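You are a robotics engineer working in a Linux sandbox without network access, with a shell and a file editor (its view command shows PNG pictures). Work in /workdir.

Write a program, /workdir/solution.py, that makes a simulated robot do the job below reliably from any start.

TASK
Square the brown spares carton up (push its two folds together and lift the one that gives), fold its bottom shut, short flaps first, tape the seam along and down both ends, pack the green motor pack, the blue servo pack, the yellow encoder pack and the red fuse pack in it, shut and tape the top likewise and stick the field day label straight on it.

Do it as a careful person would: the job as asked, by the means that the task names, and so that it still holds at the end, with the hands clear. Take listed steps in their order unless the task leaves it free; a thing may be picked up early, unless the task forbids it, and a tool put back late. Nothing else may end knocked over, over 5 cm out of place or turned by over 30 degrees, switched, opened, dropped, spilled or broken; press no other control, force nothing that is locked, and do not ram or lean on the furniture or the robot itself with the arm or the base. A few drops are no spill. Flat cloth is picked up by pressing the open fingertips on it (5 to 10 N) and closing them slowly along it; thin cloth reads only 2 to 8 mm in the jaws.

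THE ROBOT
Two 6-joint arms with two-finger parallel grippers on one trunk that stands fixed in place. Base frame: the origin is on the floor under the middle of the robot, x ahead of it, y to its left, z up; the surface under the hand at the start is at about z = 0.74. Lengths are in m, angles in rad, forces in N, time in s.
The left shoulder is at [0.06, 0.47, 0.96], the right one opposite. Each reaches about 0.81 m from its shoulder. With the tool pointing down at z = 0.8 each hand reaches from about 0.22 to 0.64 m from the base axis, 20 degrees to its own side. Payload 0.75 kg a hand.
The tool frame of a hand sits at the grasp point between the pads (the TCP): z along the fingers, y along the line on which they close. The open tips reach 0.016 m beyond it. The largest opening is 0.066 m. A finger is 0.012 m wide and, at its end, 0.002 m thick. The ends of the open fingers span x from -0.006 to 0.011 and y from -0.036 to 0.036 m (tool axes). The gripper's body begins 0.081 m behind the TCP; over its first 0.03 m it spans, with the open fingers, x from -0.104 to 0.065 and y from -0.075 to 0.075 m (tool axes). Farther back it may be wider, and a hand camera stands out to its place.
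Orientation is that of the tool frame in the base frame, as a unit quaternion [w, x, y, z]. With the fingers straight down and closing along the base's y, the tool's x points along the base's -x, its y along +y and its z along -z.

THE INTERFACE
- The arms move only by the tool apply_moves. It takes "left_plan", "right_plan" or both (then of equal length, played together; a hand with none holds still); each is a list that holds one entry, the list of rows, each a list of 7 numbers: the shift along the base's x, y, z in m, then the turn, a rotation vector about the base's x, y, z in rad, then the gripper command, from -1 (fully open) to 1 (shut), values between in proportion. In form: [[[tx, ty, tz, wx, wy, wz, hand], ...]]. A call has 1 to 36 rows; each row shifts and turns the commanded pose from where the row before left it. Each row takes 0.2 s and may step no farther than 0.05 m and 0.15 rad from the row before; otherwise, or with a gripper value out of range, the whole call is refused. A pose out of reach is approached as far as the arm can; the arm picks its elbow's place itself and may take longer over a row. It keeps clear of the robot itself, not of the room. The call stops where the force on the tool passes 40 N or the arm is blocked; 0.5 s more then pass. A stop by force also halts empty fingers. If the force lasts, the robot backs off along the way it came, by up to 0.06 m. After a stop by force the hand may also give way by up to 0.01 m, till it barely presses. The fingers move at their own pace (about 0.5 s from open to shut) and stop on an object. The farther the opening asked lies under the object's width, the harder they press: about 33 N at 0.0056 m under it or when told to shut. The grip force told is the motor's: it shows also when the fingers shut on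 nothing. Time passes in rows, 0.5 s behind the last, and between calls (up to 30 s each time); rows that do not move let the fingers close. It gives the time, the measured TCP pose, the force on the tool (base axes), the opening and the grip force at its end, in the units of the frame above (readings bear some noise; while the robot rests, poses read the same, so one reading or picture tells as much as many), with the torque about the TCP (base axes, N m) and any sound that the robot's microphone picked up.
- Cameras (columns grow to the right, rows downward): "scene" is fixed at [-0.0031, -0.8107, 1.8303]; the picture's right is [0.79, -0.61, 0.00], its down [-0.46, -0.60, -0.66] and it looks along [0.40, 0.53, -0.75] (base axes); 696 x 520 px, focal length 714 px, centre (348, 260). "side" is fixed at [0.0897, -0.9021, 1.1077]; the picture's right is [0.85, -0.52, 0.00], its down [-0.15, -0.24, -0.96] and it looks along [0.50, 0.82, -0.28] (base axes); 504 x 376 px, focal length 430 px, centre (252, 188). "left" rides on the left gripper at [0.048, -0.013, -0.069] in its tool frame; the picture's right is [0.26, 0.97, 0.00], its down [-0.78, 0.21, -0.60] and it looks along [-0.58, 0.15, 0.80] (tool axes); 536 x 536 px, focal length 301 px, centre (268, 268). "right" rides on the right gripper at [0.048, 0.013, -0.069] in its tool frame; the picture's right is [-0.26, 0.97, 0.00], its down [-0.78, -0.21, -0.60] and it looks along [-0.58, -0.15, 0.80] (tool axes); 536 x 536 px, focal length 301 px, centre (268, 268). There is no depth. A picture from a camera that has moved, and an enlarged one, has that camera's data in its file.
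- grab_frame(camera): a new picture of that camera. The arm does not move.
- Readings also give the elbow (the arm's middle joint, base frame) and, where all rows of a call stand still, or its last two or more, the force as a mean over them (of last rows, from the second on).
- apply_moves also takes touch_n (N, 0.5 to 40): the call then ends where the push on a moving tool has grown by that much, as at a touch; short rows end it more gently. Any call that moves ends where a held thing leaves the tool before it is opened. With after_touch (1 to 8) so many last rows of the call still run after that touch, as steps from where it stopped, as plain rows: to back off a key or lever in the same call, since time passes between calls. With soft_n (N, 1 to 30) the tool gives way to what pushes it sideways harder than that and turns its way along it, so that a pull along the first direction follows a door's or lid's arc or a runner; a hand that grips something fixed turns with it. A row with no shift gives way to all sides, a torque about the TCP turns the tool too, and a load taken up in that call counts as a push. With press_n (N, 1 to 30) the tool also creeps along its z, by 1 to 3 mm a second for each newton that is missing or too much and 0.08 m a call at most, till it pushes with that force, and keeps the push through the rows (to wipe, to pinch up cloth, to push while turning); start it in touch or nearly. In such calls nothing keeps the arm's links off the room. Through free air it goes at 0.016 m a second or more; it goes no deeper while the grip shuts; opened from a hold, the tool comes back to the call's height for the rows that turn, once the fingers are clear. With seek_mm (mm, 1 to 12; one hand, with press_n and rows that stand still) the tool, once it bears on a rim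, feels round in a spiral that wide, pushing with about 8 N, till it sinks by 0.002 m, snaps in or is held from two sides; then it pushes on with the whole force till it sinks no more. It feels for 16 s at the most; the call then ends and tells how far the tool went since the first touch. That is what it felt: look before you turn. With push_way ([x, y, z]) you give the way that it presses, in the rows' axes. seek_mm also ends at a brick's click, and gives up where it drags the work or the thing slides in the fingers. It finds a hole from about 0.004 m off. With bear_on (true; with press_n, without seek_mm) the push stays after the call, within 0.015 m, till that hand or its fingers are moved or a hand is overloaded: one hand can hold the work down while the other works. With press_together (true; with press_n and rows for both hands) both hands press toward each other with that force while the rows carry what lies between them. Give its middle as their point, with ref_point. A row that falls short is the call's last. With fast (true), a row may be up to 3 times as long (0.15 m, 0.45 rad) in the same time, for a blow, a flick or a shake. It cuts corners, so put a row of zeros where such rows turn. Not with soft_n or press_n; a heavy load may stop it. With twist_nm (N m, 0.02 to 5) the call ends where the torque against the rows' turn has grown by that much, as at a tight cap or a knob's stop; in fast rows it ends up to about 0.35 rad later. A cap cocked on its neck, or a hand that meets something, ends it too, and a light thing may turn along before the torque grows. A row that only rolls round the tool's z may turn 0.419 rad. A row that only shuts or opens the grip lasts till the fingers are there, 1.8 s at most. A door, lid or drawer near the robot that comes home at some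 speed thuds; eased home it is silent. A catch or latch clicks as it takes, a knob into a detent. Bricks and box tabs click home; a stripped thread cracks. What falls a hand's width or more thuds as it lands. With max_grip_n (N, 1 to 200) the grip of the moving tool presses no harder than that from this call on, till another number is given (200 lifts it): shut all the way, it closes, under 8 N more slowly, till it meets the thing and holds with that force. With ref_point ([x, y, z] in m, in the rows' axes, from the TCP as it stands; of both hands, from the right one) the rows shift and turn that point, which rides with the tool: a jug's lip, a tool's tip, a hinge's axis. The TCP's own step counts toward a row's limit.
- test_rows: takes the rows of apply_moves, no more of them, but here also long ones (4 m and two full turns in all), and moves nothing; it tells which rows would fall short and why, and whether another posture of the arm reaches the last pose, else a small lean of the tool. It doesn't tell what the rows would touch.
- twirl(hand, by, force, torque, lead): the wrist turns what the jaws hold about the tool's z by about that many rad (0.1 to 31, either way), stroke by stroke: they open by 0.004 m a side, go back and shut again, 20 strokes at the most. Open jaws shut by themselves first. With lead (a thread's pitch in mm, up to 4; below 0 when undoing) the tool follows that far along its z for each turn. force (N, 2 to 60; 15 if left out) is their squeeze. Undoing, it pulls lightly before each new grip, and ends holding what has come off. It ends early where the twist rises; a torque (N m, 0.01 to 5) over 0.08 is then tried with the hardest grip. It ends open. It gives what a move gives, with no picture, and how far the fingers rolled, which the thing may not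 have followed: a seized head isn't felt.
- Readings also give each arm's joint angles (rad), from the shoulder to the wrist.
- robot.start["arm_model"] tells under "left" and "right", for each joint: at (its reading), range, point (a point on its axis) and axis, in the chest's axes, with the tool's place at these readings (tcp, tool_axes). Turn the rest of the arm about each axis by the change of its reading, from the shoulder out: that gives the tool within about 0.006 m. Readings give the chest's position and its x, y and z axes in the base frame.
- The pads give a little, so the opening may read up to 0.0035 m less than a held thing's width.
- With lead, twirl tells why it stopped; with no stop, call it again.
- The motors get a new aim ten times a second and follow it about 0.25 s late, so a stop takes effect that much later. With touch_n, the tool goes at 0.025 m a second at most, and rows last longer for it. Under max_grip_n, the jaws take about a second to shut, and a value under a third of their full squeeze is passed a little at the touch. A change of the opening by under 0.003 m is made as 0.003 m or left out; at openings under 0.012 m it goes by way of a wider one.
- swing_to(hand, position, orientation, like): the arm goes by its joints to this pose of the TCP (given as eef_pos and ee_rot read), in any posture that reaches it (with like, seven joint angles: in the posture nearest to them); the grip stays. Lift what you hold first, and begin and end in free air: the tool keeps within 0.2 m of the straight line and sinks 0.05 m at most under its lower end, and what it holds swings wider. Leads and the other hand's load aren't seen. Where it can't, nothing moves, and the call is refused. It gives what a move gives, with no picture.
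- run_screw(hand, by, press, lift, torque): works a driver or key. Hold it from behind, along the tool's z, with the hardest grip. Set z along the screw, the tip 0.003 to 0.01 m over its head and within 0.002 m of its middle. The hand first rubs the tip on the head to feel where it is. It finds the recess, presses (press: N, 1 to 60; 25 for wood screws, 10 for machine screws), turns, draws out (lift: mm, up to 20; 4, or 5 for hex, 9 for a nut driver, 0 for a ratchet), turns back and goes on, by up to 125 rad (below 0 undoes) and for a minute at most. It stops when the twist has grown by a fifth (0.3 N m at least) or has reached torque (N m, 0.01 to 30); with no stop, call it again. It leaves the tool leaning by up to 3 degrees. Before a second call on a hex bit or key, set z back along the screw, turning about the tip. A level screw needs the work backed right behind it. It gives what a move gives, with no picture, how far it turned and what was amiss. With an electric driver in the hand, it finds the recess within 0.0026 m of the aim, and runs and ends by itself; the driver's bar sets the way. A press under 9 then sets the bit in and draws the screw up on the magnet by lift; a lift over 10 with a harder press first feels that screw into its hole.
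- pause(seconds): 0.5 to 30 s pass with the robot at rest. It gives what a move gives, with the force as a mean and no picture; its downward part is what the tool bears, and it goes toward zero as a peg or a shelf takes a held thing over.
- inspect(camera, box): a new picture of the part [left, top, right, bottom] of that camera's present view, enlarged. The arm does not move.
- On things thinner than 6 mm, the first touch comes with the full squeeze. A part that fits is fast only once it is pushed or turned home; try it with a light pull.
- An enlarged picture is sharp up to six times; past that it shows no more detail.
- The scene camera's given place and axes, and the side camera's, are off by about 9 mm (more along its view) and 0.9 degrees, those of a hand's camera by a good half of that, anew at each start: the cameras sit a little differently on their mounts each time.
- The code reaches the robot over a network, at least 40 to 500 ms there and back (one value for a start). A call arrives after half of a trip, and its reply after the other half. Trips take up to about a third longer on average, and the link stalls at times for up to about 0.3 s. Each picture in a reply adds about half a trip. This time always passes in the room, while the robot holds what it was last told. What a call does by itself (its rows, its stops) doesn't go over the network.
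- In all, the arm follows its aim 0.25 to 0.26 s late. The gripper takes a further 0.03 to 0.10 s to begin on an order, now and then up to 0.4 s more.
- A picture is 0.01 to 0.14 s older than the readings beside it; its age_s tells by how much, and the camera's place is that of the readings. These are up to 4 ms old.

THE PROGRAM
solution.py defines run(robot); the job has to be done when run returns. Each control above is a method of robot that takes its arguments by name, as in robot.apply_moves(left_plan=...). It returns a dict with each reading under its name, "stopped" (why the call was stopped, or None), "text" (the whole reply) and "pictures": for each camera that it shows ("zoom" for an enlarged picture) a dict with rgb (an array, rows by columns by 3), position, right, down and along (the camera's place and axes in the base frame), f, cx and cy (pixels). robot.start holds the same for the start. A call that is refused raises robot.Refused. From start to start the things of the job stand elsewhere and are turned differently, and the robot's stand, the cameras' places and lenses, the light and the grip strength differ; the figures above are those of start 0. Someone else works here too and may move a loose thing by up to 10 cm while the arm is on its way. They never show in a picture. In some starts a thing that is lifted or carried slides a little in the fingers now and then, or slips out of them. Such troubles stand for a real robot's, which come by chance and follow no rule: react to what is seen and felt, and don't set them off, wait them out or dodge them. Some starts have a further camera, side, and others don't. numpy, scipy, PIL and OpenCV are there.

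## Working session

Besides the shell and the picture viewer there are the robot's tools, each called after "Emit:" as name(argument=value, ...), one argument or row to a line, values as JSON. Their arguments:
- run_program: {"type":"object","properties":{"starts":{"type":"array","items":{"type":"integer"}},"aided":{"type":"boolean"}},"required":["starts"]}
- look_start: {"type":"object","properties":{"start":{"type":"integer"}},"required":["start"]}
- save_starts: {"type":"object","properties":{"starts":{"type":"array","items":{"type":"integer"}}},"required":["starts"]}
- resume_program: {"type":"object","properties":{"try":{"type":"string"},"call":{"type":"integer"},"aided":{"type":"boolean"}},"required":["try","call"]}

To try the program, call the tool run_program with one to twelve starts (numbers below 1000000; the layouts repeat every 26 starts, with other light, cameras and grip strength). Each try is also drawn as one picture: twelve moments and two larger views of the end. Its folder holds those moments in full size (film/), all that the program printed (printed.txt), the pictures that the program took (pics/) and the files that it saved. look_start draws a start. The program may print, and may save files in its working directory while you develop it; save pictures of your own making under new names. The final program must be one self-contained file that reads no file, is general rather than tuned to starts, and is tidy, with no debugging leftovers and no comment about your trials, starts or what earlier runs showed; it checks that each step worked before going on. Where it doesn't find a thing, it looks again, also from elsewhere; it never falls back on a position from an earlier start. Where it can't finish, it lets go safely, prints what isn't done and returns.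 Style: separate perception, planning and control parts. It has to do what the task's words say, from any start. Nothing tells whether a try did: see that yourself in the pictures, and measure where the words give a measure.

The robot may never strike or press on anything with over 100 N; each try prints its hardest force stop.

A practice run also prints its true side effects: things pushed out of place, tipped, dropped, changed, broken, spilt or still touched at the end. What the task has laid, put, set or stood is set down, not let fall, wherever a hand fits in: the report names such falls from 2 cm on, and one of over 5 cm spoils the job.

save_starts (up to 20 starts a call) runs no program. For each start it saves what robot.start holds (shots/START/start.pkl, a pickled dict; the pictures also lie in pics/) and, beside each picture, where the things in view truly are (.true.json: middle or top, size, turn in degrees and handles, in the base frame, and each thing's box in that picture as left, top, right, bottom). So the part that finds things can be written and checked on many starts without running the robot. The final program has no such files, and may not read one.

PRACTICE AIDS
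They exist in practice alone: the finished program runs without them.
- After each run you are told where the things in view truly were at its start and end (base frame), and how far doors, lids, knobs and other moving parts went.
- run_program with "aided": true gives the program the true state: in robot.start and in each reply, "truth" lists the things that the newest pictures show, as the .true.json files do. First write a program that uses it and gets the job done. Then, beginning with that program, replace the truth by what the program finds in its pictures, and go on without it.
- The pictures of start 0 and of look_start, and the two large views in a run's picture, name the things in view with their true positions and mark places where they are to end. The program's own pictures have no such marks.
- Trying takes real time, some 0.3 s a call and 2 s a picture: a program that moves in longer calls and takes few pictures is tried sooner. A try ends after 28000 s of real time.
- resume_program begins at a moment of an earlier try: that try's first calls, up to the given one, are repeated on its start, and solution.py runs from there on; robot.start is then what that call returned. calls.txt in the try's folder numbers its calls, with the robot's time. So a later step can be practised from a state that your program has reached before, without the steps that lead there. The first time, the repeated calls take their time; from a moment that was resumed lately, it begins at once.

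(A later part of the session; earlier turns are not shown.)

Emit:
run_program(
  starts=[8],
)

```text
start 8: the program ran to its end; ended at 152 s after 359 calls; force stops 0; side effects: none; picture: runs/059_start8/film.png
truly, at the start (base frame, m): brown spares carton middle [0.383, -0.287, 0.742], turned -7.0 degrees; green motor pack middle [0.329, 0.038, 0.76], turned -167.0 degrees; brown spares carton inside top [0.377, -0.331, 0.818], turned -7.0 degrees; blue servo pack middle [0.58, -0.101, 0.757], turned 53.0 degrees; yellow encoder pack middle [0.421, -0.121, 0.759], turned 109.0 degrees; red fuse pack middle [0.402, 0.117, 0.752], turned 161.0 degrees; field day label middle [0.501, 0.013, 0.815], turned -90.0 degrees; brown spares carton left bottom flap middle [0.337, -0.367, 0.748], turned to 0.0 degrees (shut 90.0, open 0.0); brown spares carton front bottom flap middle [0.371, -0.375, 0.742], turned to 0.0 degrees (shut 90.0, open 0.0); brown spares carton left wall middle [0.348, -0.282, 0.748], turned to 2.0 degrees (shut 90.0, open 0.0); brown spares carton back bottom flap middle [0.52, -0.394, 0.751], turned to 0.0 degrees (shut 90.0, open 0.0); brown spares carton back wall middle [0.532, -0.306, 0.751], turned to 178.0 degrees (shut 90.0, open 0.0); brown spares carton left top flap middle [0.359, -0.198, 0.748], turned to 0.0 degrees (shut 90.0, open 0.0); brown spares carton right bottom flap middle [0.555, -0.395, 0.744], turned to -0.0 degrees (shut 90.0, open 0.0); brown spares carton front top flap middle [0.394, -0.199, 0.742], turned to 0.0 degrees (shut 90.0, open 0.0); red tape gun middle [0.433, -0.629, 0.769], turned 15.0 degrees
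truly, at the end (base frame, m): brown spares carton middle [0.383, -0.287, 0.742], turned -7.0 degrees; green motor pack middle [0.329, 0.038, 0.76], turned -167.0 degrees; brown spares carton inside top [0.377, -0.331, 0.818], turned -7.0 degrees; blue servo pack middle [0.58, -0.101, 0.757], turned 53.0 degrees; yellow encoder pack middle [0.421, -0.121, 0.759], turned 109.0 degrees; red fuse pack middle [0.402, 0.117, 0.752], turned 161.0 degrees; field day label middle [0.501, 0.013, 0.815], turned -90.0 degrees; brown spares carton left bottom flap middle [0.337, -0.367, 0.748], turned to 0.0 degrees (shut 90.0, open 0.0); brown spares carton front bottom flap middle [0.371, -0.375, 0.742], turned to 0.0 degrees (shut 90.0, open 0.0); brown spares carton left wall middle [0.348, -0.282, 0.748], turned to 2.0 degrees (shut 90.0, open 0.0); brown spares carton back bottom flap middle [0.52, -0.394, 0.751], turned to 0.0 degrees (shut 90.0, open 0.0); brown spares carton left top flap middle [0.359, -0.198, 0.748], turned to 0.0 degrees (shut 90.0, open 0.0); brown spares carton back wall middle [0.532, -0.306, 0.751], turned to 178.0 degrees (shut 90.0, open 0.0); brown spares carton front top flap middle [0.394, -0.199, 0.742], turned to 0.0 degrees (shut 90.0, open 0.0); red tape gun middle [0.433, -0.629, 0.769], turned 15.0 degrees; brown spares carton right bottom flap middle [0.555, -0.395, 0.744], turned to -0.0 degrees (shut 90.0, open 0.0)
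truly, parts that move: brown spares carton left bottom flap turns from 90 (shut) to 0 (open) degrees: 0 at the start, 0 to 0 on the way, 0 at the end; brown spares carton front bottom flap turns from 90 (shut) to 0 (open) degrees: 0 at the start, 0 to 0 on the way, 0 at the end; brown spares carton left wall turns from 90 (shut) to 0 (open) degrees: 2 at the start, 2 to 2 on the way, 2 at the end; brown spares carton back bottom flap turns from 90 (shut) to 0 (open) degrees: 0 at the start, 0 to 0 on the way, 0 at the end; brown spares carton back wall turns from 90 (shut) to 0 (open) degrees: 178 at the start, 178 to 178 on the way, 178 at the end; brown spares carton left top flap turns from 90 (shut) to 0 (open) degrees: 0 at the start, 0 to 0 on the way, 0 at the end; brown spares carton right bottom flap turns from 90 (shut) to 0 (open) degrees: -0 at the start, -0 to -0 on the way, -0 at the end; brown spares carton front top flap turns from 90 (shut) to 0 (open) degrees: 0 at the start, 0 to 0 on the way, 0 at the end
left hand would fall short: row 3 (row 3: the arm would meet the robot's body; short by 0.014 m and 0.0 rad; no clear posture reaches the last pose from here; it does with the tool turned by [-0.14, 0.209, -0.017] rad about the base axes)
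left hand would fall short: row 3 (row 3: the arm would meet the robot's body; short by 0.016 m and 0.0 rad; no clear posture reaches the last pose from here; it does with the tool turned by [-0.122, 0.227, -0.017] rad about the base axes)
down z0.68: 0.26 0.26 0.26 -? -?
down z0.72: 0.26 0.26 0.26 -? -?
down z0.76: 0.26 0.26 0.26 -? -?
down z0.85: 0.22 0.22 0.22 -? -?
down z1.00: <0.04 <0.04 <0.04 -? -?
down z1.15: <0.04 -? -? -? -?
fwd z0.68: 0.40 0.40 -? -? -?
fwd z0.72: 0.40 0.40 0.40 -? -?
fwd z0.76: 0.40 0.40 0.40 -? -?
fwd z0.85: 0.28 0.28 0.28 -? -?
fwd z1.00: <0.04 <0.04 <0.04 <0.12? -?
fwd z1.15: <0.04 <0.04 <0.04 -? -?
side z0.68: <0.36? -? -? -? -?
side z0.72: <0.20? <0.04 0.22 -? -?
side z0.76: <0.12? <0.04 0.26 0.26 -?
side z0.85: <0.04 0.24 0.24 0.24 0.24
side z1.00: <0.04 <0.04 <0.04 <0.04 <0.04
side z1.15: <0.04 <0.04 <0.12? <0.12? <0.04
```

```bash
cd /workdir && wc -l src/*.py && cat src/g_rig.py
```

```text
   239 src/a_geom.py
   166 src/b_things.py
   161 src/c_view.py
   326 src/d_see.py
   279 src/e_moves.py
   448 src/f_plan.py
   192 src/g_rig.py
   148 src/h_hands.py
   357 src/j_job.py
   139 src/y_dev.py
  2455 total


# ======================================================================
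# Control: moving the arms
# ======================================================================

ROW_TIME = 0.2


class Arm:
    """One arm: turns true tool poses into commands that make up for its offsets, sag and friction."""

    def __init__(self, side, start):
        self.side = side
        self.model = ArmModel(start["arm_model"][side], np.array(start["chest position"], float))
        self.offsets = np.zeros(6)  # true joint angles less the readings
        self.jaws = -1.0
        self.weight, self.balance = 0.0, np.zeros(3)  # of what it holds, in the tool frame
        self.update(start)
        self.hold()

    def update(self, reply):
        w, x, y, z = reply[self.side + "_ee_rot"]
        self.reported = Pose(reply[self.side + "_eef_pos"], Rotation.from_quat([x, y, z, w]).as_matrix())
        self.read = np.array(reply[self.side + "_joint angles"], float)[self.model.used]
        self.force = np.array(reply[self.side + "_ft_force"], float)
        self.gap = float(reply[self.side + "_finger_gap"])

    def correct(self, offsets):
        self.offsets = offsets
        self.model.limits = self.model.ranges + np.column_stack([np.maximum(offsets, 0), np.minimum(offsets, 0)])

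    @property
    def q(self):
        return self.read + self.offsets

    @property
    def pose(self):
        return self.model.chain(self.q)[0]

    def hold(self):
        """Take over the robot's own state after a stop: it aims at where it stands."""
        self.aim, self.sent, self.wanted = self.pose, self.reported, self.read
        self.lead, self.trim = np.zeros(6), np.zeros(6)

    def track(self, poses):
        track = self.model.follow(poses, self.q)
        if track is None or self.model.room(track) < 0:
            raise Trouble("a move of the %s arm is out of reach" % self.side)
        return track

    def row(self, pose, q):
        load = pose.pushing(Z * self.weight, pose(self.balance)).load
        wanted = q - self.offsets + self.model.give(q, load) + self.trim
        self.lead = np.clip(self.lead + 10 * (wanted - self.wanted), -JOINT_FRICTION, JOINT_FRICTION)
        command = self.model.chain(wanted + self.lead)[0]
        step = np.r_[command.p - self.sent.p, to_rotvec(command.R @ self.sent.R.T)]
        step[:3] *= min(1.0, 0.0495 / max(norm(step[:3]), 1e-9))
        step[3:] *= min(1.0, 0.149 / max(norm(step[3:]), 1e-9))
        self.sent = Pose(self.sent.p + step[:3], from_rotvec(step[3:]) @ self.sent.R)
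        self.aim, self.wanted = pose, wanted
        return [float(v) for v in step] + [self.jaws]

    @property
    def aimed(self):
        return self.track([self.aim])[0]


class Rig:
    """Both arms. Goals are true tool poses, given as {side: pose or list of poses}."""

    def __init__(self, robot):
        self.robot = robot
        self.arms = {s: Arm(s, robot.start) for s in SIDES}
        self.heard = []

    def __getitem__(self, side):
        return self.arms[side]

    def note(self, reply):
        self.heard += [line for line in reply["text"].splitlines() if line.startswith("heard")]
        for arm in self.arms.values():
            arm.update(reply)
        return reply

    def jump(self, side, q):
        """Let the robot go to these joint angles by its own way; its aim is known from then on."""
        arm = self[side]
        pose = arm.model.chain(q - arm.offsets)[0]
        x, y, z, w = Rotation.from_matrix(pose.R).as_quat()
        like = np.zeros(7)
        like[arm.model.used] = q - arm.offsets
        reply = self.note(self.robot.swing_to(hand=side, position=pose.p.tolist(), orientation=[w, x, y, z],
                                              like=like.tolist()))
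        arm.hold()
        if reply["stopped"]:
            raise Trouble(reply["stopped"])
        arm.aim, arm.sent, arm.wanted = arm.model.chain(q)[0], pose, q - arm.offsets

    def take_over(self, side):
        self.jump(side, self[side].q)

    def play(self, paths):
        """Send each hand's poses, one a row."""
        tracks = {s: list(zip(poses, self[s].track(poses))) for s, poses in paths.items()}
        for first in range(0, max(len(t) for t in tracks.values()), 36):
            plans = {s + "_plan": [[self[s].row(*step) for step in t[first:first + 36]]] for s, t in tracks.items()}
            reply = self.note(self.robot.apply_moves(**plans))
            if reply["stopped"]:
                for side in tracks:
                    self[side].hold()
                raise Trouble(reply["stopped"])

    def go(self, paths, speed=0.15, spin=0.6):
        """Move through waypoints along straight lines; the hands reach their n-th waypoints together."""
        paths = {s: [self[s].aim] + (p if isinstance(p, list) else [p]) for s, p in paths.items()}
        legs = max(len(p) for p in paths.values()) - 1
        paths = {s: p + [p[-1]] * (legs + 1 - len(p)) for s, p in paths.items()}
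        steps = {s: [] for s in paths}
        for i in range(legs):
            seconds = 0.0
            for s, p in paths.items():
                distance, angle = p[i].gap(p[i + 1])
                seconds = max(seconds, distance / speed, angle / spin, norm(p[i + 1].load - p[i].load) / 20)
                if distance > 0.05:
                    self[s].trim = np.zeros(6)
            rows = max(1, math.ceil(seconds / ROW_TIME - 1e-6))
            for s, p in paths.items():
                steps[s] += [p[i].toward(p[i + 1], k / rows) for k in range(1, rows + 1)]
        self.play(steps)

    def set_jaws(self, side, gap):
        jaws = float(np.clip(1 - 2 * gap / MAX_GAP, -1, 1))
        if jaws != self[side].jaws:
            self[side].jaws = jaws
            self.play({side: [self[side].aim]})

    def settle(self, sides, tolerance=0.0015, tries=2):
        """In free air, bring the hands onto their aims by making up for what the joints still miss."""
        for _ in range(tries):
            late = [self[s] for s in sides if self[s].pose.gap(self[s].aim)[0] > tolerance]
            for arm in late:
                arm.trim = arm.trim + np.clip(arm.aimed - arm.q, -0.03, 0.03)
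            if late:
                self.play({arm.side: [arm.aim] for arm in late})

    def swing(self, goals, speed=0.22, spin=0.7):
        """Go to joint angles. A wrist that has to bend the other way is left to the robot's own planner."""
        starts, rows = {}, 0
        for side, goal in goals.items():
            arm = self[side]
            arm.trim = np.zeros(6)
            if arm.aimed[4] * goal[4] < 0:
                self.jump(side, goal)
            starts[side] = arm.aimed
            probe = [arm.model.chain(q)[0] for q in np.linspace(starts[side], goal, 13)]
            seconds = 12 * max(max(np.divide(a.gap(b), (speed, spin))) for a, b in zip(probe, probe[1:]))
            rows = max(rows, math.ceil(seconds / ROW_TIME - 0.01))
        if rows:
            self.play({s: [self[s].model.chain(q)[0] for q in np.linspace(starts[s], goals[s], rows + 1)[1:]] for s in goals})

    def pause(self, seconds):
        self.note(self.robot.pause(seconds=seconds))


class Eyes:
    """Takes pictures and places them with the calibration."""

    def __init__(self, robot, rig):
        self.robot, self.rig = robot, rig
        self.calibration = Calibration({side: rig[side].model for side in SIDES})
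        self.gains = {}

    def view(self, camera):
        return View(self.robot.grab_frame(camera=camera)["pictures"][camera], camera, self.rig.arms.get(camera))

    def read(self, view, hiding=None):
        """The view as a sight, without what lies behind the hiding balls."""
        self.calibration.place(view)
        if hiding is not None:
            view.cover(hiding)
        return Sight(view, self.gains[view.camera])

    def calibrate(self, views):
        if self.calibration.fit(views) > 0.003:
            raise Trouble("the pictures don't agree well enough to calibrate the arms")
        for camera in Calibration.CAMERAS:
            self.gains[camera] = white_balance([view for view in views if view.camera == camera])
        for side in SIDES:
            self.rig[side].correct(self.calibration.offsets(side))
            self.rig.take_over(side)
        return [self.read(view) for view in views]
```

```bash
cd /workdir && cat src/h_hands.py src/y_dev.py
```

```text
def part(move, first, last=None):
    """Some of a move's waypoints."""
    return {side: path[first:last] for side, path in move.paths.items()}


class Hands:
    """Takes the hands about the room on clear ways."""

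    def __init__(self, rig, planner):
        self.rig, self.planner = rig, planner
        self.held = dict.fromkeys(SIDES)  # balls that cover what each hand holds, in its tool frame

    def balls(self, side):
        return self.planner.balls(side, [self.rig[side].aim], self.rig[side].gap, self.held[side])

    def travel(self, side, path, gap=None, other_stays=False):
        """Bring a hand to the start of a path, in the posture that suits all of it. The other hand makes way."""
        arm, held = self.rig[side], self.held[side]
        margin, goal = arm.model.rate(path, arm.aimed)
        if margin < -0.2:
            raise Trouble("a move of the %s arm is out of reach" % side)
        widest = arm.gap if gap is None or held is not None else max(arm.gap, gap)

        def route():
            return self.planner.route(side, arm.aimed, goal, widest, held, self.balls(OTHER[side]))

        if np.abs(goal - arm.aimed).max() > 0.002:
            if not other_stays and (apart(self.planner.balls(side, along(path), widest, held), self.balls(OTHER[side])) < 0.05
                                    or not self.planner.can(route)):
                self.rest(OTHER[side])
            for q in route():
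                self.rig.swing({side: q}, spin=0.7 if held is None else 0.4)
        if gap is not None and held is None:
            self.rig.set_jaws(side, gap)

    def begin(self, move):
        for k, (side, path) in enumerate(move.paths.items()):
            there = self.rig[side].aim.gap(path[0])[0] < 0.02
            self.travel(side, path, move.gap, k > 0 or there and len(move.paths) > 1)

    def rest(self, side):
        self.travel(side, [self.planner.home(side)], other_stays=True)

    def hold(self, side, thing=None, grip=None, weight=0.0, balance=(0, 0, 0)):
        """Note what a hand holds from now on: a thing in its own frame, and the hand's pose in that frame."""
        arm = self.rig[side]
        self.held[side] = None if thing is None else swept(outline(thing), [grip.inv()])
        arm.weight, arm.balance = weight, np.zeros(3) if thing is None else grip.inv()(balance)

    def withdraw(self, side):
        """Draw a hand out of whatever it is doing: a little back, and up."""
        arm = self.rig[side]
        here = arm.pose
        inward = unit((arm.model.shoulder - here.p) * (1, 1, 0))
        rise = max(SAFE_LEVEL - 0.05 - here.p[2], 0)
        for height, back in ((rise, 0), (rise, 0.04), (rise / 2, 0.04), (0, 0)):
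            drawn = here.shifted(-here.R[:, 2] * 0.025)
            path = [here, drawn, drawn.shifted(Z * height + inward * back)]
            if self.planner.can(arm.track, along(path)):
                self.rig.go({side: path}, speed=0.08)
                return


class Scout:
    """Keeps the planner's world up to date by looking at it."""

    def __init__(self, eyes, hands):
        self.eyes, self.hands, self.rig, self.planner = eyes, hands, hands.rig, hands.planner

    def sights(self, cameras):
        """Pictures from where the cameras are now."""
        return [self.eyes.read(self.eyes.view(camera), np.concatenate(
            [self.hands.balls(side) for side in SIDES if side != camera])) for camera in cameras]

    def look(self, target, sides, distance, around=0):
        """Pictures of a target by those of these hands that can get to see it."""
        sights = []
        for side in sides:
            if self.hands.held[side] is None and self.planner.can(self.planner.watch, side, target, distance, around):
                self.hands.begin(self.planner.watch(side, target, distance, around))
                sights += self.sights([side])
        return sights

    def sweep(self):
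        """Pictures of the whole table."""
        sights = []
        for side, y in (("left", 0.4), ("left", 0.2), ("left", 0), ("right", -0.1), ("right", -0.35), ("right", -0.6)):
            for x, around in ((0.36, 25), (0.54, -25)):
                sights += self.look(vec(x, y, TABLE), [side], 0.36, around)
        return sights + self.sights(["scene"])

    def survey(self):
        """Calibrate the arms and the cameras, and find everything."""
        rig, views = self.rig, []
        for side in SIDES:
            rig.take_over(side)
            rig.set_jaws(side, MAX_GAP)
        for k, poses in enumerate(zip(*(surveying(side, rig[side].model.shoulder) for side in SIDES))):
            rig.swing({side: rig[side].model.rate([pose], rig[side].aimed)[1] for side, pose in zip(SIDES, poses)})
            views += [self.eyes.view(camera) for camera in SIDES + ("scene",) * (k in (0, len(SURVEY) - 1))]
        sights = self.eyes.calibrate(views)
        if self.chart(sights):
            missing = self.chart(sights + self.sweep())
            if missing:
                raise Trouble("not to be seen: " + ", ".join(TITLES[name] for name in missing))

    def chart(self, sights):
        """Make the world from these pictures; returns the names of the things that they don't show."""
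        things = {name: thing for name in COLOURS if (thing := self.find(sights, name))}
        edge = table_edge(sights)
        known = [block for thing in things.values() for block in thing.blocks()]
        self.planner.world = World(edge, things, clutter(sights, edge, known))
        return [name for name in COLOURS if name not in things]

    @staticmethod
    def find(sights, name, guess=None):
        if name in PACKS:
            return find_pack(sights, name)
        if name != "carton":
            return find_gun(sights) if name == "gun" else find_feeder(sights)
        if guess is None:
            return find_flat_carton(sights)
        return find_sleeve(sights, guess) if isinstance(guess, Sleeve) else find_carton(sights, guess)

    def locate(self, name, sides=None, sights=()):
        """Find a thing anew: in the pictures given, then from near where it was, then all over the table."""
        things, sights = self.planner.world.things, list(sights)
        target = middle(things[name])
        sides = sides or (SIDES if name == "carton" else ["left" if target[1] > -0.03 else "right"])
        distance = 0.4 if name == "carton" else 0.3
        looks = [functools.partial(self.look, target, sides, distance + more, around)
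                 for more, around in ((0, 0), (0.06, 50), (0.06, -50))]
        for look in [list] * bool(sights) + looks + [self.sweep]:
            sights += look()
            if sights and (thing := self.find(sights, name, things[name])):
                things[name] = thing
                return thing
        raise Trouble("the %s is not to be seen" % TITLES[name])

    def stays(self, name, sides):
        """Whether a thing that these hands have come to is where it was taken to be. If not, it is found anew."""
        before, sights = self.planner.world.things[name], self.sights(sides)
        if name not in PACKS and shown_in_place(sights + self.sights(["scene"]), COLOURS[name], before):
            return True
        now = self.locate(name, sights=sights if name in PACKS else ())
        return norm(middle(now) - middle(before)) < 0.015


# ---------------------------------------------------------------- development helpers
import pickle, json, os, glob, io, time, traceback
np.set_printoptions(precision=3, suppress=True, linewidth=170)
_G = globals()


class _P(pickle.Pickler):
    def persistent_id(self, o):
        if isinstance(o, type) and _G.get(o.__name__) is o and o.__module__ == Pose.__module__: return o.__name__
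        if isinstance(o, Tap): return '@robot'


def dumps(o):
    b = io.BytesIO(); _P(b).dump(o); return b.getvalue()


def loads(b, robot=None):
    class U(pickle.Unpickler):
        def persistent_load(self, k): return robot if k == '@robot' else _G[k]
    return U(io.BytesIO(b)).load()


class Tap:
    """Wraps the robot; logs every call and keeps the newest truth."""
    def __init__(self, robot):
        self._r = robot; self.start = robot.start; self.Refused = robot.Refused
        self.truth = {}; self.n = 0; self.k = 0; self.job = None; self.last = robot.start; self.log = open('log.txt', 'w')
        self._take(robot.start)
    def _take(self, r):
        self.fresh = set()
        for t in r.get('truth') or []:
            k = t['name'].replace('brown spares ', ''); self.truth[k] = t; self.fresh.add(k)
        if 'left_eef_pos' in r: self.last = r
    def say(self, *a):
        self.log.write('# ' + ' '.join(str(x) for x in a) + '\n'); self.log.flush()
    def __getattr__(self, name):
        f = getattr(self._r, name)
        def call(**k):
            try: r = f(**k)
            except self.Refused as e:
                self.say('REFUSED', name, e); raise
            self.n += 1; self._take(r)
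            o = {a: b for a, b in k.items() if not a.endswith('_plan') and a not in ('position', 'orientation', 'like')}
            n = [(a[0], len(b[0])) for a, b in k.items() if a.endswith('_plan')]
            who = [f.name for f in traceback.extract_stack()[:-1] if f.name not in ('play', 'go', 'run', '<module>', 'call', 'wrapped')][-3:]
            s = '%d %s %s%s t=%s %s' % (self.n, name[:5], n or '', o or '', self.last.get('time_s'), '/'.join(who))
            if r.get('stopped'): s += ' STOP=' + str(r['stopped'])
            if 'left_eef_pos' in r and name != 'grab_frame':
                for h in SIDES:
                    if self.job and (h + '_plan' in k or k.get('hand') == h or name == 'pause'):
                        a = self.job.rig[h]; q = np.array(r[h + '_joint angles'])[a.model.used] + a.offsets; m = a.model.chain(q)[0]
                        s += ' |%s p%s e%s f%s g%.0f' % (h[0], m.p, ((m.p - a.aim.p) * 1000).round().astype(int), np.round(r[h + '_ft_force']).astype(int), 1000 * r[h + '_finger_gap'])
                extra = [l for l in r['text'].split('\n') if not l.startswith(('time_s', 'left_', 'right_', 'chest', 'truth')) and l.strip()]
                if extra: s += ' || ' + '; '.join(extra)[:400]
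            self.log.write(s + '\n'); self.log.flush()
            return r
        return call


def snap(tap, name, cam='scene', centre=None, size=0.5):
    """Saves a picture, enlarged about a point if one is given."""
    if centre is None:
        p = tap.grab_frame(camera=cam)['pictures'][cam]
    else:
        c = tap.cams[cam]; d = np.array(centre) - c['position']; z = d @ c['along']
        u, v = c['cx'] + c['f'] * (d @ c['right']) / z, c['cy'] + c['f'] * (d @ c['down']) / z
        W, H = 2 * c['cx'], 2 * c['cy']; w = min(W, c['f'] * size / z) / 2; h = w * H / W
        u = min(max(u, w), W - w); v = min(max(v, h), H - h)
        p = tap.inspect(camera=cam, box=[int(u - w), int(v - h), int(u + w), int(v + h)])['pictures']['zoom']
    im = np.ascontiguousarray(p['rgb'][..., ::-1]); im = (255 * (im / 255.) ** 0.75).astype(np.uint8)
    cv2.putText(im, name, (5, 20), 0, 0.7, (0, 255, 255), 2)
    cv2.imwrite('s_%03d_%s.png' % (tap.n, name), im)
    return p


fp = lambda F: '(%.3f %.3f %.1f)' % (*F.p[:2], math.degrees(F.yaw))


def describe(t):
    if isinstance(t, Sleeve): return 'sleeve%s %.0f' % (fp(t.frame), math.degrees(t.angle))
    if isinstance(t, Carton): return 'carton%s %s %s' % (fp(t.frame), 'inv' if t.inverted else 'up', np.degrees(t.flaps).round())
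    if isinstance(t, Block): return 'block%s h%.3f' % (fp(t.pose), t.size[2])
    return 'None' if t is None else fp(t.frame)


def true_carton(tap):
    T = tap.truth; s = ''
    if 'carton inside' in tap.fresh: s += ' in %s y%s t%s' % (T['carton inside']['top'], T['carton inside']['yaw'], T['carton inside'].get('tilt'))
    for k in sorted(T):
        if 'now' in T[k] and k in tap.fresh: s += ' %s=%d' % (''.join(w[0] for w in k.split()[1:3]), T[k]['now'])
    return s


def dev_run(robot, until=None, hook=None, state=None):
    tap = Tap(robot); first = 0
    if state:
        fn, = glob.glob('/workdir/runs/%s_start*/state_*_%s.pkl' % tuple(state.split(':'))) if '_' not in state else glob.glob('/workdir/runs/%s/state_*_%s.pkl' % tuple(state.split(':')))
        first, job, tap.cams, tap.n, truth, last = loads(open(fn, 'rb').read(), tap); tap.truth = {**truth, **tap.truth}; tap.last = last
    else:
        tap.cams = {c: {k: v for k, v in p.items() if k != 'rgb'} for c, p in robot.start['pictures'].items()}; job = Job(tap)
    tap.job = job; _G['TAP'] = tap

    def logged(name):
        f = _G[name]
        def wrapped(sights, *a):
            t0 = time.process_time(); r = f(sights, *a)
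            tap.say(name, a[0] if a and isinstance(a[0], str) else '', describe(r) if not isinstance(r, Pose) else (r.p, np.degrees(to_rotvec(r.R))), '%.1fs' % (time.process_time() - t0),
                    ('TRUE' + true_carton(tap)) if 'carton' in name or 'sleeve' in name else '')
            if len(sights) < 8: open('f_%03d_%s.pkl' % (tap.n, name), 'wb').write(dumps(([(s.view, job.eyes.gains[s.view.camera]) for s in sights], a, r)))
            return r
        _G[name] = wrapped
    for name in [n for n in _G if n.startswith('find_')]: logged(name)
    init = Trouble.__init__
    def trouble(self, *a):
        Exception.__init__(self, *a)
        if 'choose' not in [f.name for f in traceback.extract_stack()[-2:]]: tap.say('TROUBLE', *a)
    Trouble.__init__ = trouble
    now = [first]
    def dump():
        last = {k: v for k, v in tap.last.items() if k in ('time_s',)}
        open('state_%02d_%d.pkl' % (now[0], tap.n), 'wb').write(dumps((now[0], job, tap.cams, tap.n, tap.truth, last)))
    approach = Job.approach
    def dumping(self, *a):
        if not glob.glob('state_*_%d.pkl' % tap.n): dump()
        return approach(self, *a)
    Job.approach = dumping
    if hook and hook(job, tap): return job
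    for i, (words, step) in enumerate(job.steps()):
        if i < first: continue
        now[0] = i
        for f in glob.glob('state_*_%d.pkl' % tap.n): os.remove(f)
        dump()
        if i == until: print('until', tap.n, tap.last['time_s']); return job
        tap.say('STEP', i, words, tap.n)
        if not job.attempt(words, step): print('FAILED at', i, tap.n); return job
    print('done', tap.n, tap.last['time_s'])
    return job
```

```bash
cd /workdir && cat src/j_job.py
```

```text
# ======================================================================
# Control: the job
# ======================================================================


class Job:
    """The steps of the job. Each one checks its result, and can be begun again after trouble."""

    def __init__(self, robot):
        self.troubles = (Trouble, robot.Refused)
        self.rig = Rig(robot)
        self.planner = Planner({side: self.rig[side].model for side in SIDES}, None)
        self.hands = Hands(self.rig, self.planner)
        self.eyes = Eyes(robot, self.rig)
        self.scout = Scout(self.eyes, self.hands)
        self.work = None  # the frame in which the carton is best worked on
        self.packed = {}  # the blocks of the packs in the carton, in its frame
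        self.in_hand = None  # the name of what a hand holds, with its grasp
        self.gun_place = None

    @property
    def things(self):
        return self.planner.world.things

    @property
    def carton(self):
        return self.things["carton"]

    def steps(self):
        return [("finding the things", self.scout.survey),
                ("making room", self.make_room),
                ("squaring the carton up", self.square),
                ("standing it bottom up", self.stand),
                ("folding its bottom shut", self.fold),
                ("taping its bottom", self.tape),
                ("turning it over", self.turn_over),
                ("opening its top wide", self.spread),
                *[("packing the " + TITLES[name], functools.partial(self.pack, name)) for name in PACKS],
                ("folding its top shut", self.fold),
                ("taping its top", self.tape),
                ("sticking the label on", self.label),
                ("clearing the hands", self.finish)]

    def attempt(self, words, step):
        for _ in range(3):
            try:
                step()
                return True
            except self.troubles as trouble:
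                print("Trouble in %s: %s." % (words, trouble))
                self.recover()
        return False

    def recover(self):
        """Draw the hands clear, and set down what they hold."""
        def set_down():
            name, grasp = self.in_hand
            if self.rig[grasp.side].gap < (0.01 if name == "gun" else grasp.block.size[1] - 0.0045):
                self.let_go(grasp.side)
            elif name == "gun":
                self.return_gun()
            else:
                self.put(name, grasp, grasp.block)

        actions = [functools.partial(self.hands.withdraw, side) for side in SIDES] + [set_down] * bool(self.in_hand)
        for action in actions:
            try:
                action()
            except self.troubles as trouble:
                print("Trouble in drawing clear: %s." % trouble)

    def let_go(self, side):
        self.hands.hold(side)
        self.in_hand = self.planner.world.lifted = None

    def approach(self, name, plan):
        """Bring the hands to the start of the move that plan() gives for a thing, seeing that it still lies there."""
        for _ in range(4):
            move, before = plan(), self.things[name]
            self.hands.begin(move)
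            if self.scout.stays(name, list(move.paths)):
                if self.things[name] is not before:
                    move = plan()
                    self.hands.begin(move)
                return move
        raise Trouble("the %s doesn't stay put" % TITLES[name])

    def reach(self, paths, speed=0.15):
        """Go along paths in free air, and make sure to be at their ends."""
        self.rig.go(paths, speed)
        self.rig.settle(list(paths))
        self.expect(paths, 0.008, "a hand is held up on its way")

    def expect(self, sides, tolerance, complaint):
        if any(self.rig[side].pose.gap(self.rig[side].aim)[0] > tolerance for side in sides):
            raise Trouble(complaint)

    def finish(self):
        for side in SIDES:
            self.hands.rest(side)

    # ---- the packs

    def take(self, name, side, stowing=False):
        grasp = self.approach(name, lambda: self.planner.grasp(name, side, self.things[name], stowing))
        self.reach(part(grasp, 1, 2))
        self.rig.go(part(grasp, 2), 0.06)
        self.expect([side], 0.008, "the hand doesn't get down to the " + TITLES[name])
        self.rig.set_jaws(side, min(grasp.block.size[:2]) - 0.008)
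        misses = np.abs(self.rig[side].gap - 0.001 - grasp.block.size[:2])
        if misses.min() > 0.006:
            self.rig.set_jaws(side, grasp.gap)
            raise Trouble("the jaws missed the " + TITLES[name])
        if misses[0] < misses[1] - 0.003:
            grasp = grasp._replace(block=Block(grasp.block.pose, grasp.block.size[[1, 0, 2]]))
        self.hands.hold(side, Block(Pose(), grasp.block.size), grasp.grip)
        self.in_hand = name, grasp
        self.planner.world.lifted = name
        self.rig.go({side: grasp.paths[side][1::-1]}, 0.1)
        return grasp

    def lower(self, grasp, path):
        """Set a held pack down along a path, and leave it."""
        side = grasp.side
        self.hands.travel(side, path)
        self.reach({side: path[1]}, 0.1)
        self.rig.go({side: path[2].pushing(-Z)}, 0.04)
        self.expect([side], 0.012, "the pack doesn't get down to its place")
        self.rig.go({side: path[2]})
        self.rig.set_jaws(side, grasp.block.size[1] + 0.009)
        self.let_go(side)
        self.rig.go({side: path[1::-1]}, 0.1)

    def put(self, name, grasp, block):
        self.lower(grasp, descent(block.pose * grasp.grip))
        self.things[name] = block
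        self.scout.locate(name, sights=self.scout.sights([grasp.side]))

    def hand_over(self, name, side):
        grasp = self.take(name, side)
        self.put(name, grasp, self.planner.handing_over(name, grasp))

    def park(self, traffic):
        """Move the packs that are in the way."""
        planner = self.planner
        for _ in range(12):
            names = [name for name in PACKS if planner.in_the_way(name, traffic, self.work)]
            if not names:
                return
            options = [(side, name) for side in SIDES for name in sorted(names, key=lambda n: -middle(self.things[n])[1])]
            side, name = next((o for o in options if planner.can(planner.grasp, o[1], o[0], self.things[o[1]])), options[0])
            if side == "right":
                self.hand_over(name, side)
            else:
                grasp = self.take(name, side)
                self.put(name, grasp, planner.parking(name, grasp, traffic))
        raise Trouble("the packs can't be got out of the way")

    def pack(self, name):
        planner = self.planner
        if not planner.can(planner.grasp, name, "right", self.things[name], True):
            self.hand_over(name, "left")
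        self.scout.locate("carton")
        grasp = self.take(name, "right", True)
        sizes = {**{other: block.size for other, block in self.packed.items()}, name: grasp.block.size}
        release, lying = stowed(self.carton, name, sizes)
        self.lower(grasp, descent(release * grasp.grip, 0.16))
        del self.things[name]
        self.packed[name] = Block(self.carton.frame.inv() * lying, grasp.block.size)

    # ---- the carton

    def make_room(self):
        """Clear the packs away, and drag the flat carton to where both hands can square it up."""
        planner = self.planner
        self.work = self.work or planner.work_place()
        for _ in range(8):
            way = planner.way(self.carton, planner.squaring_place(self.carton))
            self.park(planner.traffic(way, self.work))
            if len(way) == 1:
                return
            move = self.approach("carton", lambda: planner.drag(self.carton, way[1]))
            self.rig.go(part(move, 1, 2))
            self.rig.go(part(move, 2, -2), 0.05, 0.25)
            self.rig.go(part(move, -2))
            self.things["carton"] = way[1]
            self.scout.locate("carton")
        raise Trouble("the flat carton doesn't get to its place")

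    def square(self):
        for above in (0, -0.003, 0.003, 0):
            if self.scout.locate("carton").angle > rad(86):
                return
            self.raise_walls(above)
        raise Trouble("the carton doesn't stay square")

    def raise_walls(self, above):
        """Push the two folds together so that the right one rises, and bend the walls on past square till they stay."""
        rig = self.rig
        self.approach("carton", lambda: Move(squaring(self.carton.frame), 0))
        frame, angle = self.carton.frame, math.degrees(self.carton.angle)
        rig.go({side: at_fold(frame, side, x, 0.015) for side, x in BESIDE_FOLDS.items()})
        rig.go({side: at_fold(frame, side, x, 0, down=5) for side, x in BESIDE_FOLDS.items()}, 0.03)
        left, right = (frame.shifted(Z * (rig[side].pose(TIP)[2] - TABLE)) for side in SIDES)
        angle = angle if angle > 10 else math.degrees(FLAT)
        self.reach({"right": at_rising_fold(right, angle, outside=0.015, above=above)})
        pushes = [(angle, 3)] + [(rise, force) for rise, force in FOLD_PUSH if rise > angle]
        rig.go({"left": [at_fold(left, "left", -LONG / 2, 0, inward=force, down=7) for _, force in pushes],
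                "right": [at_rising_fold(right, rise, force, above=above) for rise, force in pushes]}, 0.045)
        rig.go({"right": at_rising_fold(right, 90, 2, 8)})
        rig.go({"left": leaving_fold(left)})
        rig.go({"right": [at_rising_fold(right, rise, 2, 8) for rise in OVERBEND]}, 0.06)
        rig.pause(8)
        rig.go({"right": [at_rising_fold(right, rise, above=0.004) for rise in OVERBEND[::-1]]
                + [at_rising_fold(right, 88, above=0.03), at_rising_fold(right, 88, above=0.08)]}, 0.06)
        self.things["carton"] = Sleeve(frame, rad(88))

    def carry(self, goal, axis, rolls):
        """Take the carton between both hands, and set it down as the goal with their line on this axis."""
        rig = self.rig
        move = self.approach("carton", lambda: self.planner.carry(clamp_axis(self.carton), axis, rolls)[0])
        self.reach(part(move, 1, 2))
        rig.go(part(move, 2, 4), 0.05)
        if abs(norm(rig["left"].pose(TIP) - rig["right"].pose(TIP)) - 2 * END) > 0.015:
            raise Trouble("the hands haven't got the carton between them")
        rig.go(part(move, 4, -3), 0.06, 0.4)
        rig.go(part(move, -3, -2), 0.04)
        rig.go(part(move, -2), 0.1)
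        self.things["carton"] = goal
        self.scout.locate("carton")

    def stand(self):
        self.carry(Carton(self.work, True, (0, 0, 0, 0)), self.work.shifted(Z * (FLAP + TALL / 2)), (90,))

    def turn_over(self):
        goal = Carton(self.work, False, (0, 0, 0, 0))
        self.carry(goal, clamp_axis(goal), (180, -180))

    def bend(self, bending, seconds, rests):
        """Bend two flaps and hold them for a while; returns the angles of all four as they are then seen to rest."""
        move = self.approach("carton", lambda: self.planner.on_flaps(bending, self.carton))
        self.reach(part(move, 1, 2))
        self.rig.go(part(move, 2, -3), 0.045)
        self.rig.pause(seconds)
        self.rig.go(part(move, -3), 0.08)
        flaps = np.degrees(self.carton.flaps)
        flaps[slice(0, 2) if bending is folding_short else slice(2, 4)] = rests
        self.things["carton"] = self.carton.folded(*flaps)
        return np.degrees(self.scout.locate("carton").flaps)

    def fold(self):
        if self.bend(folding_short, 10, 90)[:2].min() < 60:
            raise Trouble("a short flap doesn't stay down")
        if self.bend(folding_long, 8, 52)[2:].min() < 30:
            raise Trouble("a long flap doesn't stay down")

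    def spread(self):
        if self.bend(spreading, 3, -60)[2:].max() > -30:
            raise Trouble("a long flap doesn't stay out")

    # ---- the tape

    def take_gun(self):
        gun = self.scout.locate("gun")
        self.gun_place = self.gun_place or gun.frame
        grasp = self.approach("gun", self.planner.gun_grasp)
        self.reach(part(grasp, 1, 2))
        self.rig.go(part(grasp, 2), 0.05)
        self.rig.set_jaws("right", 0)
        if abs(self.rig["right"].gap - gun.handle.size[1]) > 0.0045:
            self.rig.set_jaws("right", grasp.gap)
            raise Trouble("the jaws missed the tape gun")
        self.hold_gun(grasp)
        self.rig.go({"right": grasp.paths["right"][1::-1]}, 0.08)
        self.hold_gun(grasp._replace(grip=sagged(grasp.grip)))

    def hold_gun(self, grasp):
        self.hands.hold("right", Gun(Pose()), grasp.grip, GUN_WEIGHT, GUN_BALANCE)
        self.in_hand = "gun", grasp
        self.planner.world.lifted = "gun"

    def return_gun(self):
        move = self.planner.gun_return(self.gun_place, self.in_hand[1].grip)
        path = move.paths["right"]
        self.hands.begin(move)
        self.reach({"right": path[1]})
        self.rig.go({"right": path[2]}, 0.03)
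        self.things["gun"] = Gun(move.frame)
        self.let_go("right")
        self.rig.go({"right": path[2].shifted(-Z * 0.002)})
        self.rig.set_jaws("right", move.gap)
        self.rig.go({"right": path[1::-1]}, 0.1)

    def tape(self):
        rig = self.rig
        self.take_gun()
        grip = self.in_hand[1].grip
        self.approach("carton", lambda: Move({"right": sum(taping(self.carton, grip), []),
                                              "left": holding_flaps(self.carton)}, MAX_GAP))
        carton = self.carton
        runs, holding = taping(carton, grip), holding_flaps(carton)
        rig.go({"left": holding[1]})
        rig.go({"left": holding[2]}, 0.05)
        self.things["carton"] = carton.folded(90, 90, 90, 90)
        self.reach({"right": runs[0]}, 0.06)
        rig.heard.clear()
        rig.go({"right": runs[1]}, 0.03)
        aside = holding_aside(carton)
        rig.go({"left": rig["left"].aim.slack().shifted(Z * 0.03 + carton.frame.R[:, 1] * 0.01)}, 0.06)
        rig.set_jaws("left", 0)
        rig.go({"left": aside}, 0.06)
        rig.go({"right": runs[2][:2]}, 0.04)
        rig.go({"right": runs[2][2:]}, 0.02)
        rig.settle(["right"], tries=1)
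        rig.go({"right": runs[3]}, 0.02, 0.2)
        rig.go({"left": aside[0].shifted(Z * 0.05)}, 0.06)
        rig.go({"right": runs[4]}, 0.12)
        self.return_gun()
        self.scout.locate("carton")

    # ---- the label

    def label(self):
        rig, planner = self.rig, self.planner
        self.scout.locate("feeder")
        goal = planner.labelling_place()
        if goal is not self.carton:
            self.carry(goal, clamp_axis(goal), (0,))
        self.scout.locate("feeder", [planner.labelling()[0].side])
        way = self.approach("feeder", lambda: planner.labelling()[0])
        side, other = way.side, OTHER[way.side]
        self.reach(part(way, 1, 2))
        self.reach(part(way, 2, 3), 0.04)
        rig.set_jaws(side, 0)
        rig.go(part(way, 3), 0.03)
        path = laying(way.place, way.flip, way.skew)
        self.hands.travel(side, path)
        self.reach({side: path[1]}, 0.05)
        rig.go({side: path[2:4]}, 0.03)
        dabs = [dabbing(way.place, x, way.tilt) for x in (0.031, 0.005, -0.033)]
        self.hands.travel(other, [dabs[0][0].shifted(Z * 0.05)] + sum(dabs, []), 0.03, other_stays=True)
        rig.go({other: dabs[0] + dabs[1][:2]}, 0.04)
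        rig.set_jaws(side, 0.008)
        rig.go({side: path[4:]}, 0.03)
        rig.go({other: dabs[1][2:] + dabs[2] + [dabs[2][0].shifted(Z * 0.08)]}, 0.04)


def run(robot):
    job = Job(robot)
    steps = job.steps()
    for k, (words, step) in enumerate(steps):
        if not job.attempt(words, step):
            print("Not done: " + ", ".join(words for words, _ in steps[k:]) + ".")
            return
    print("The job is done.")
```

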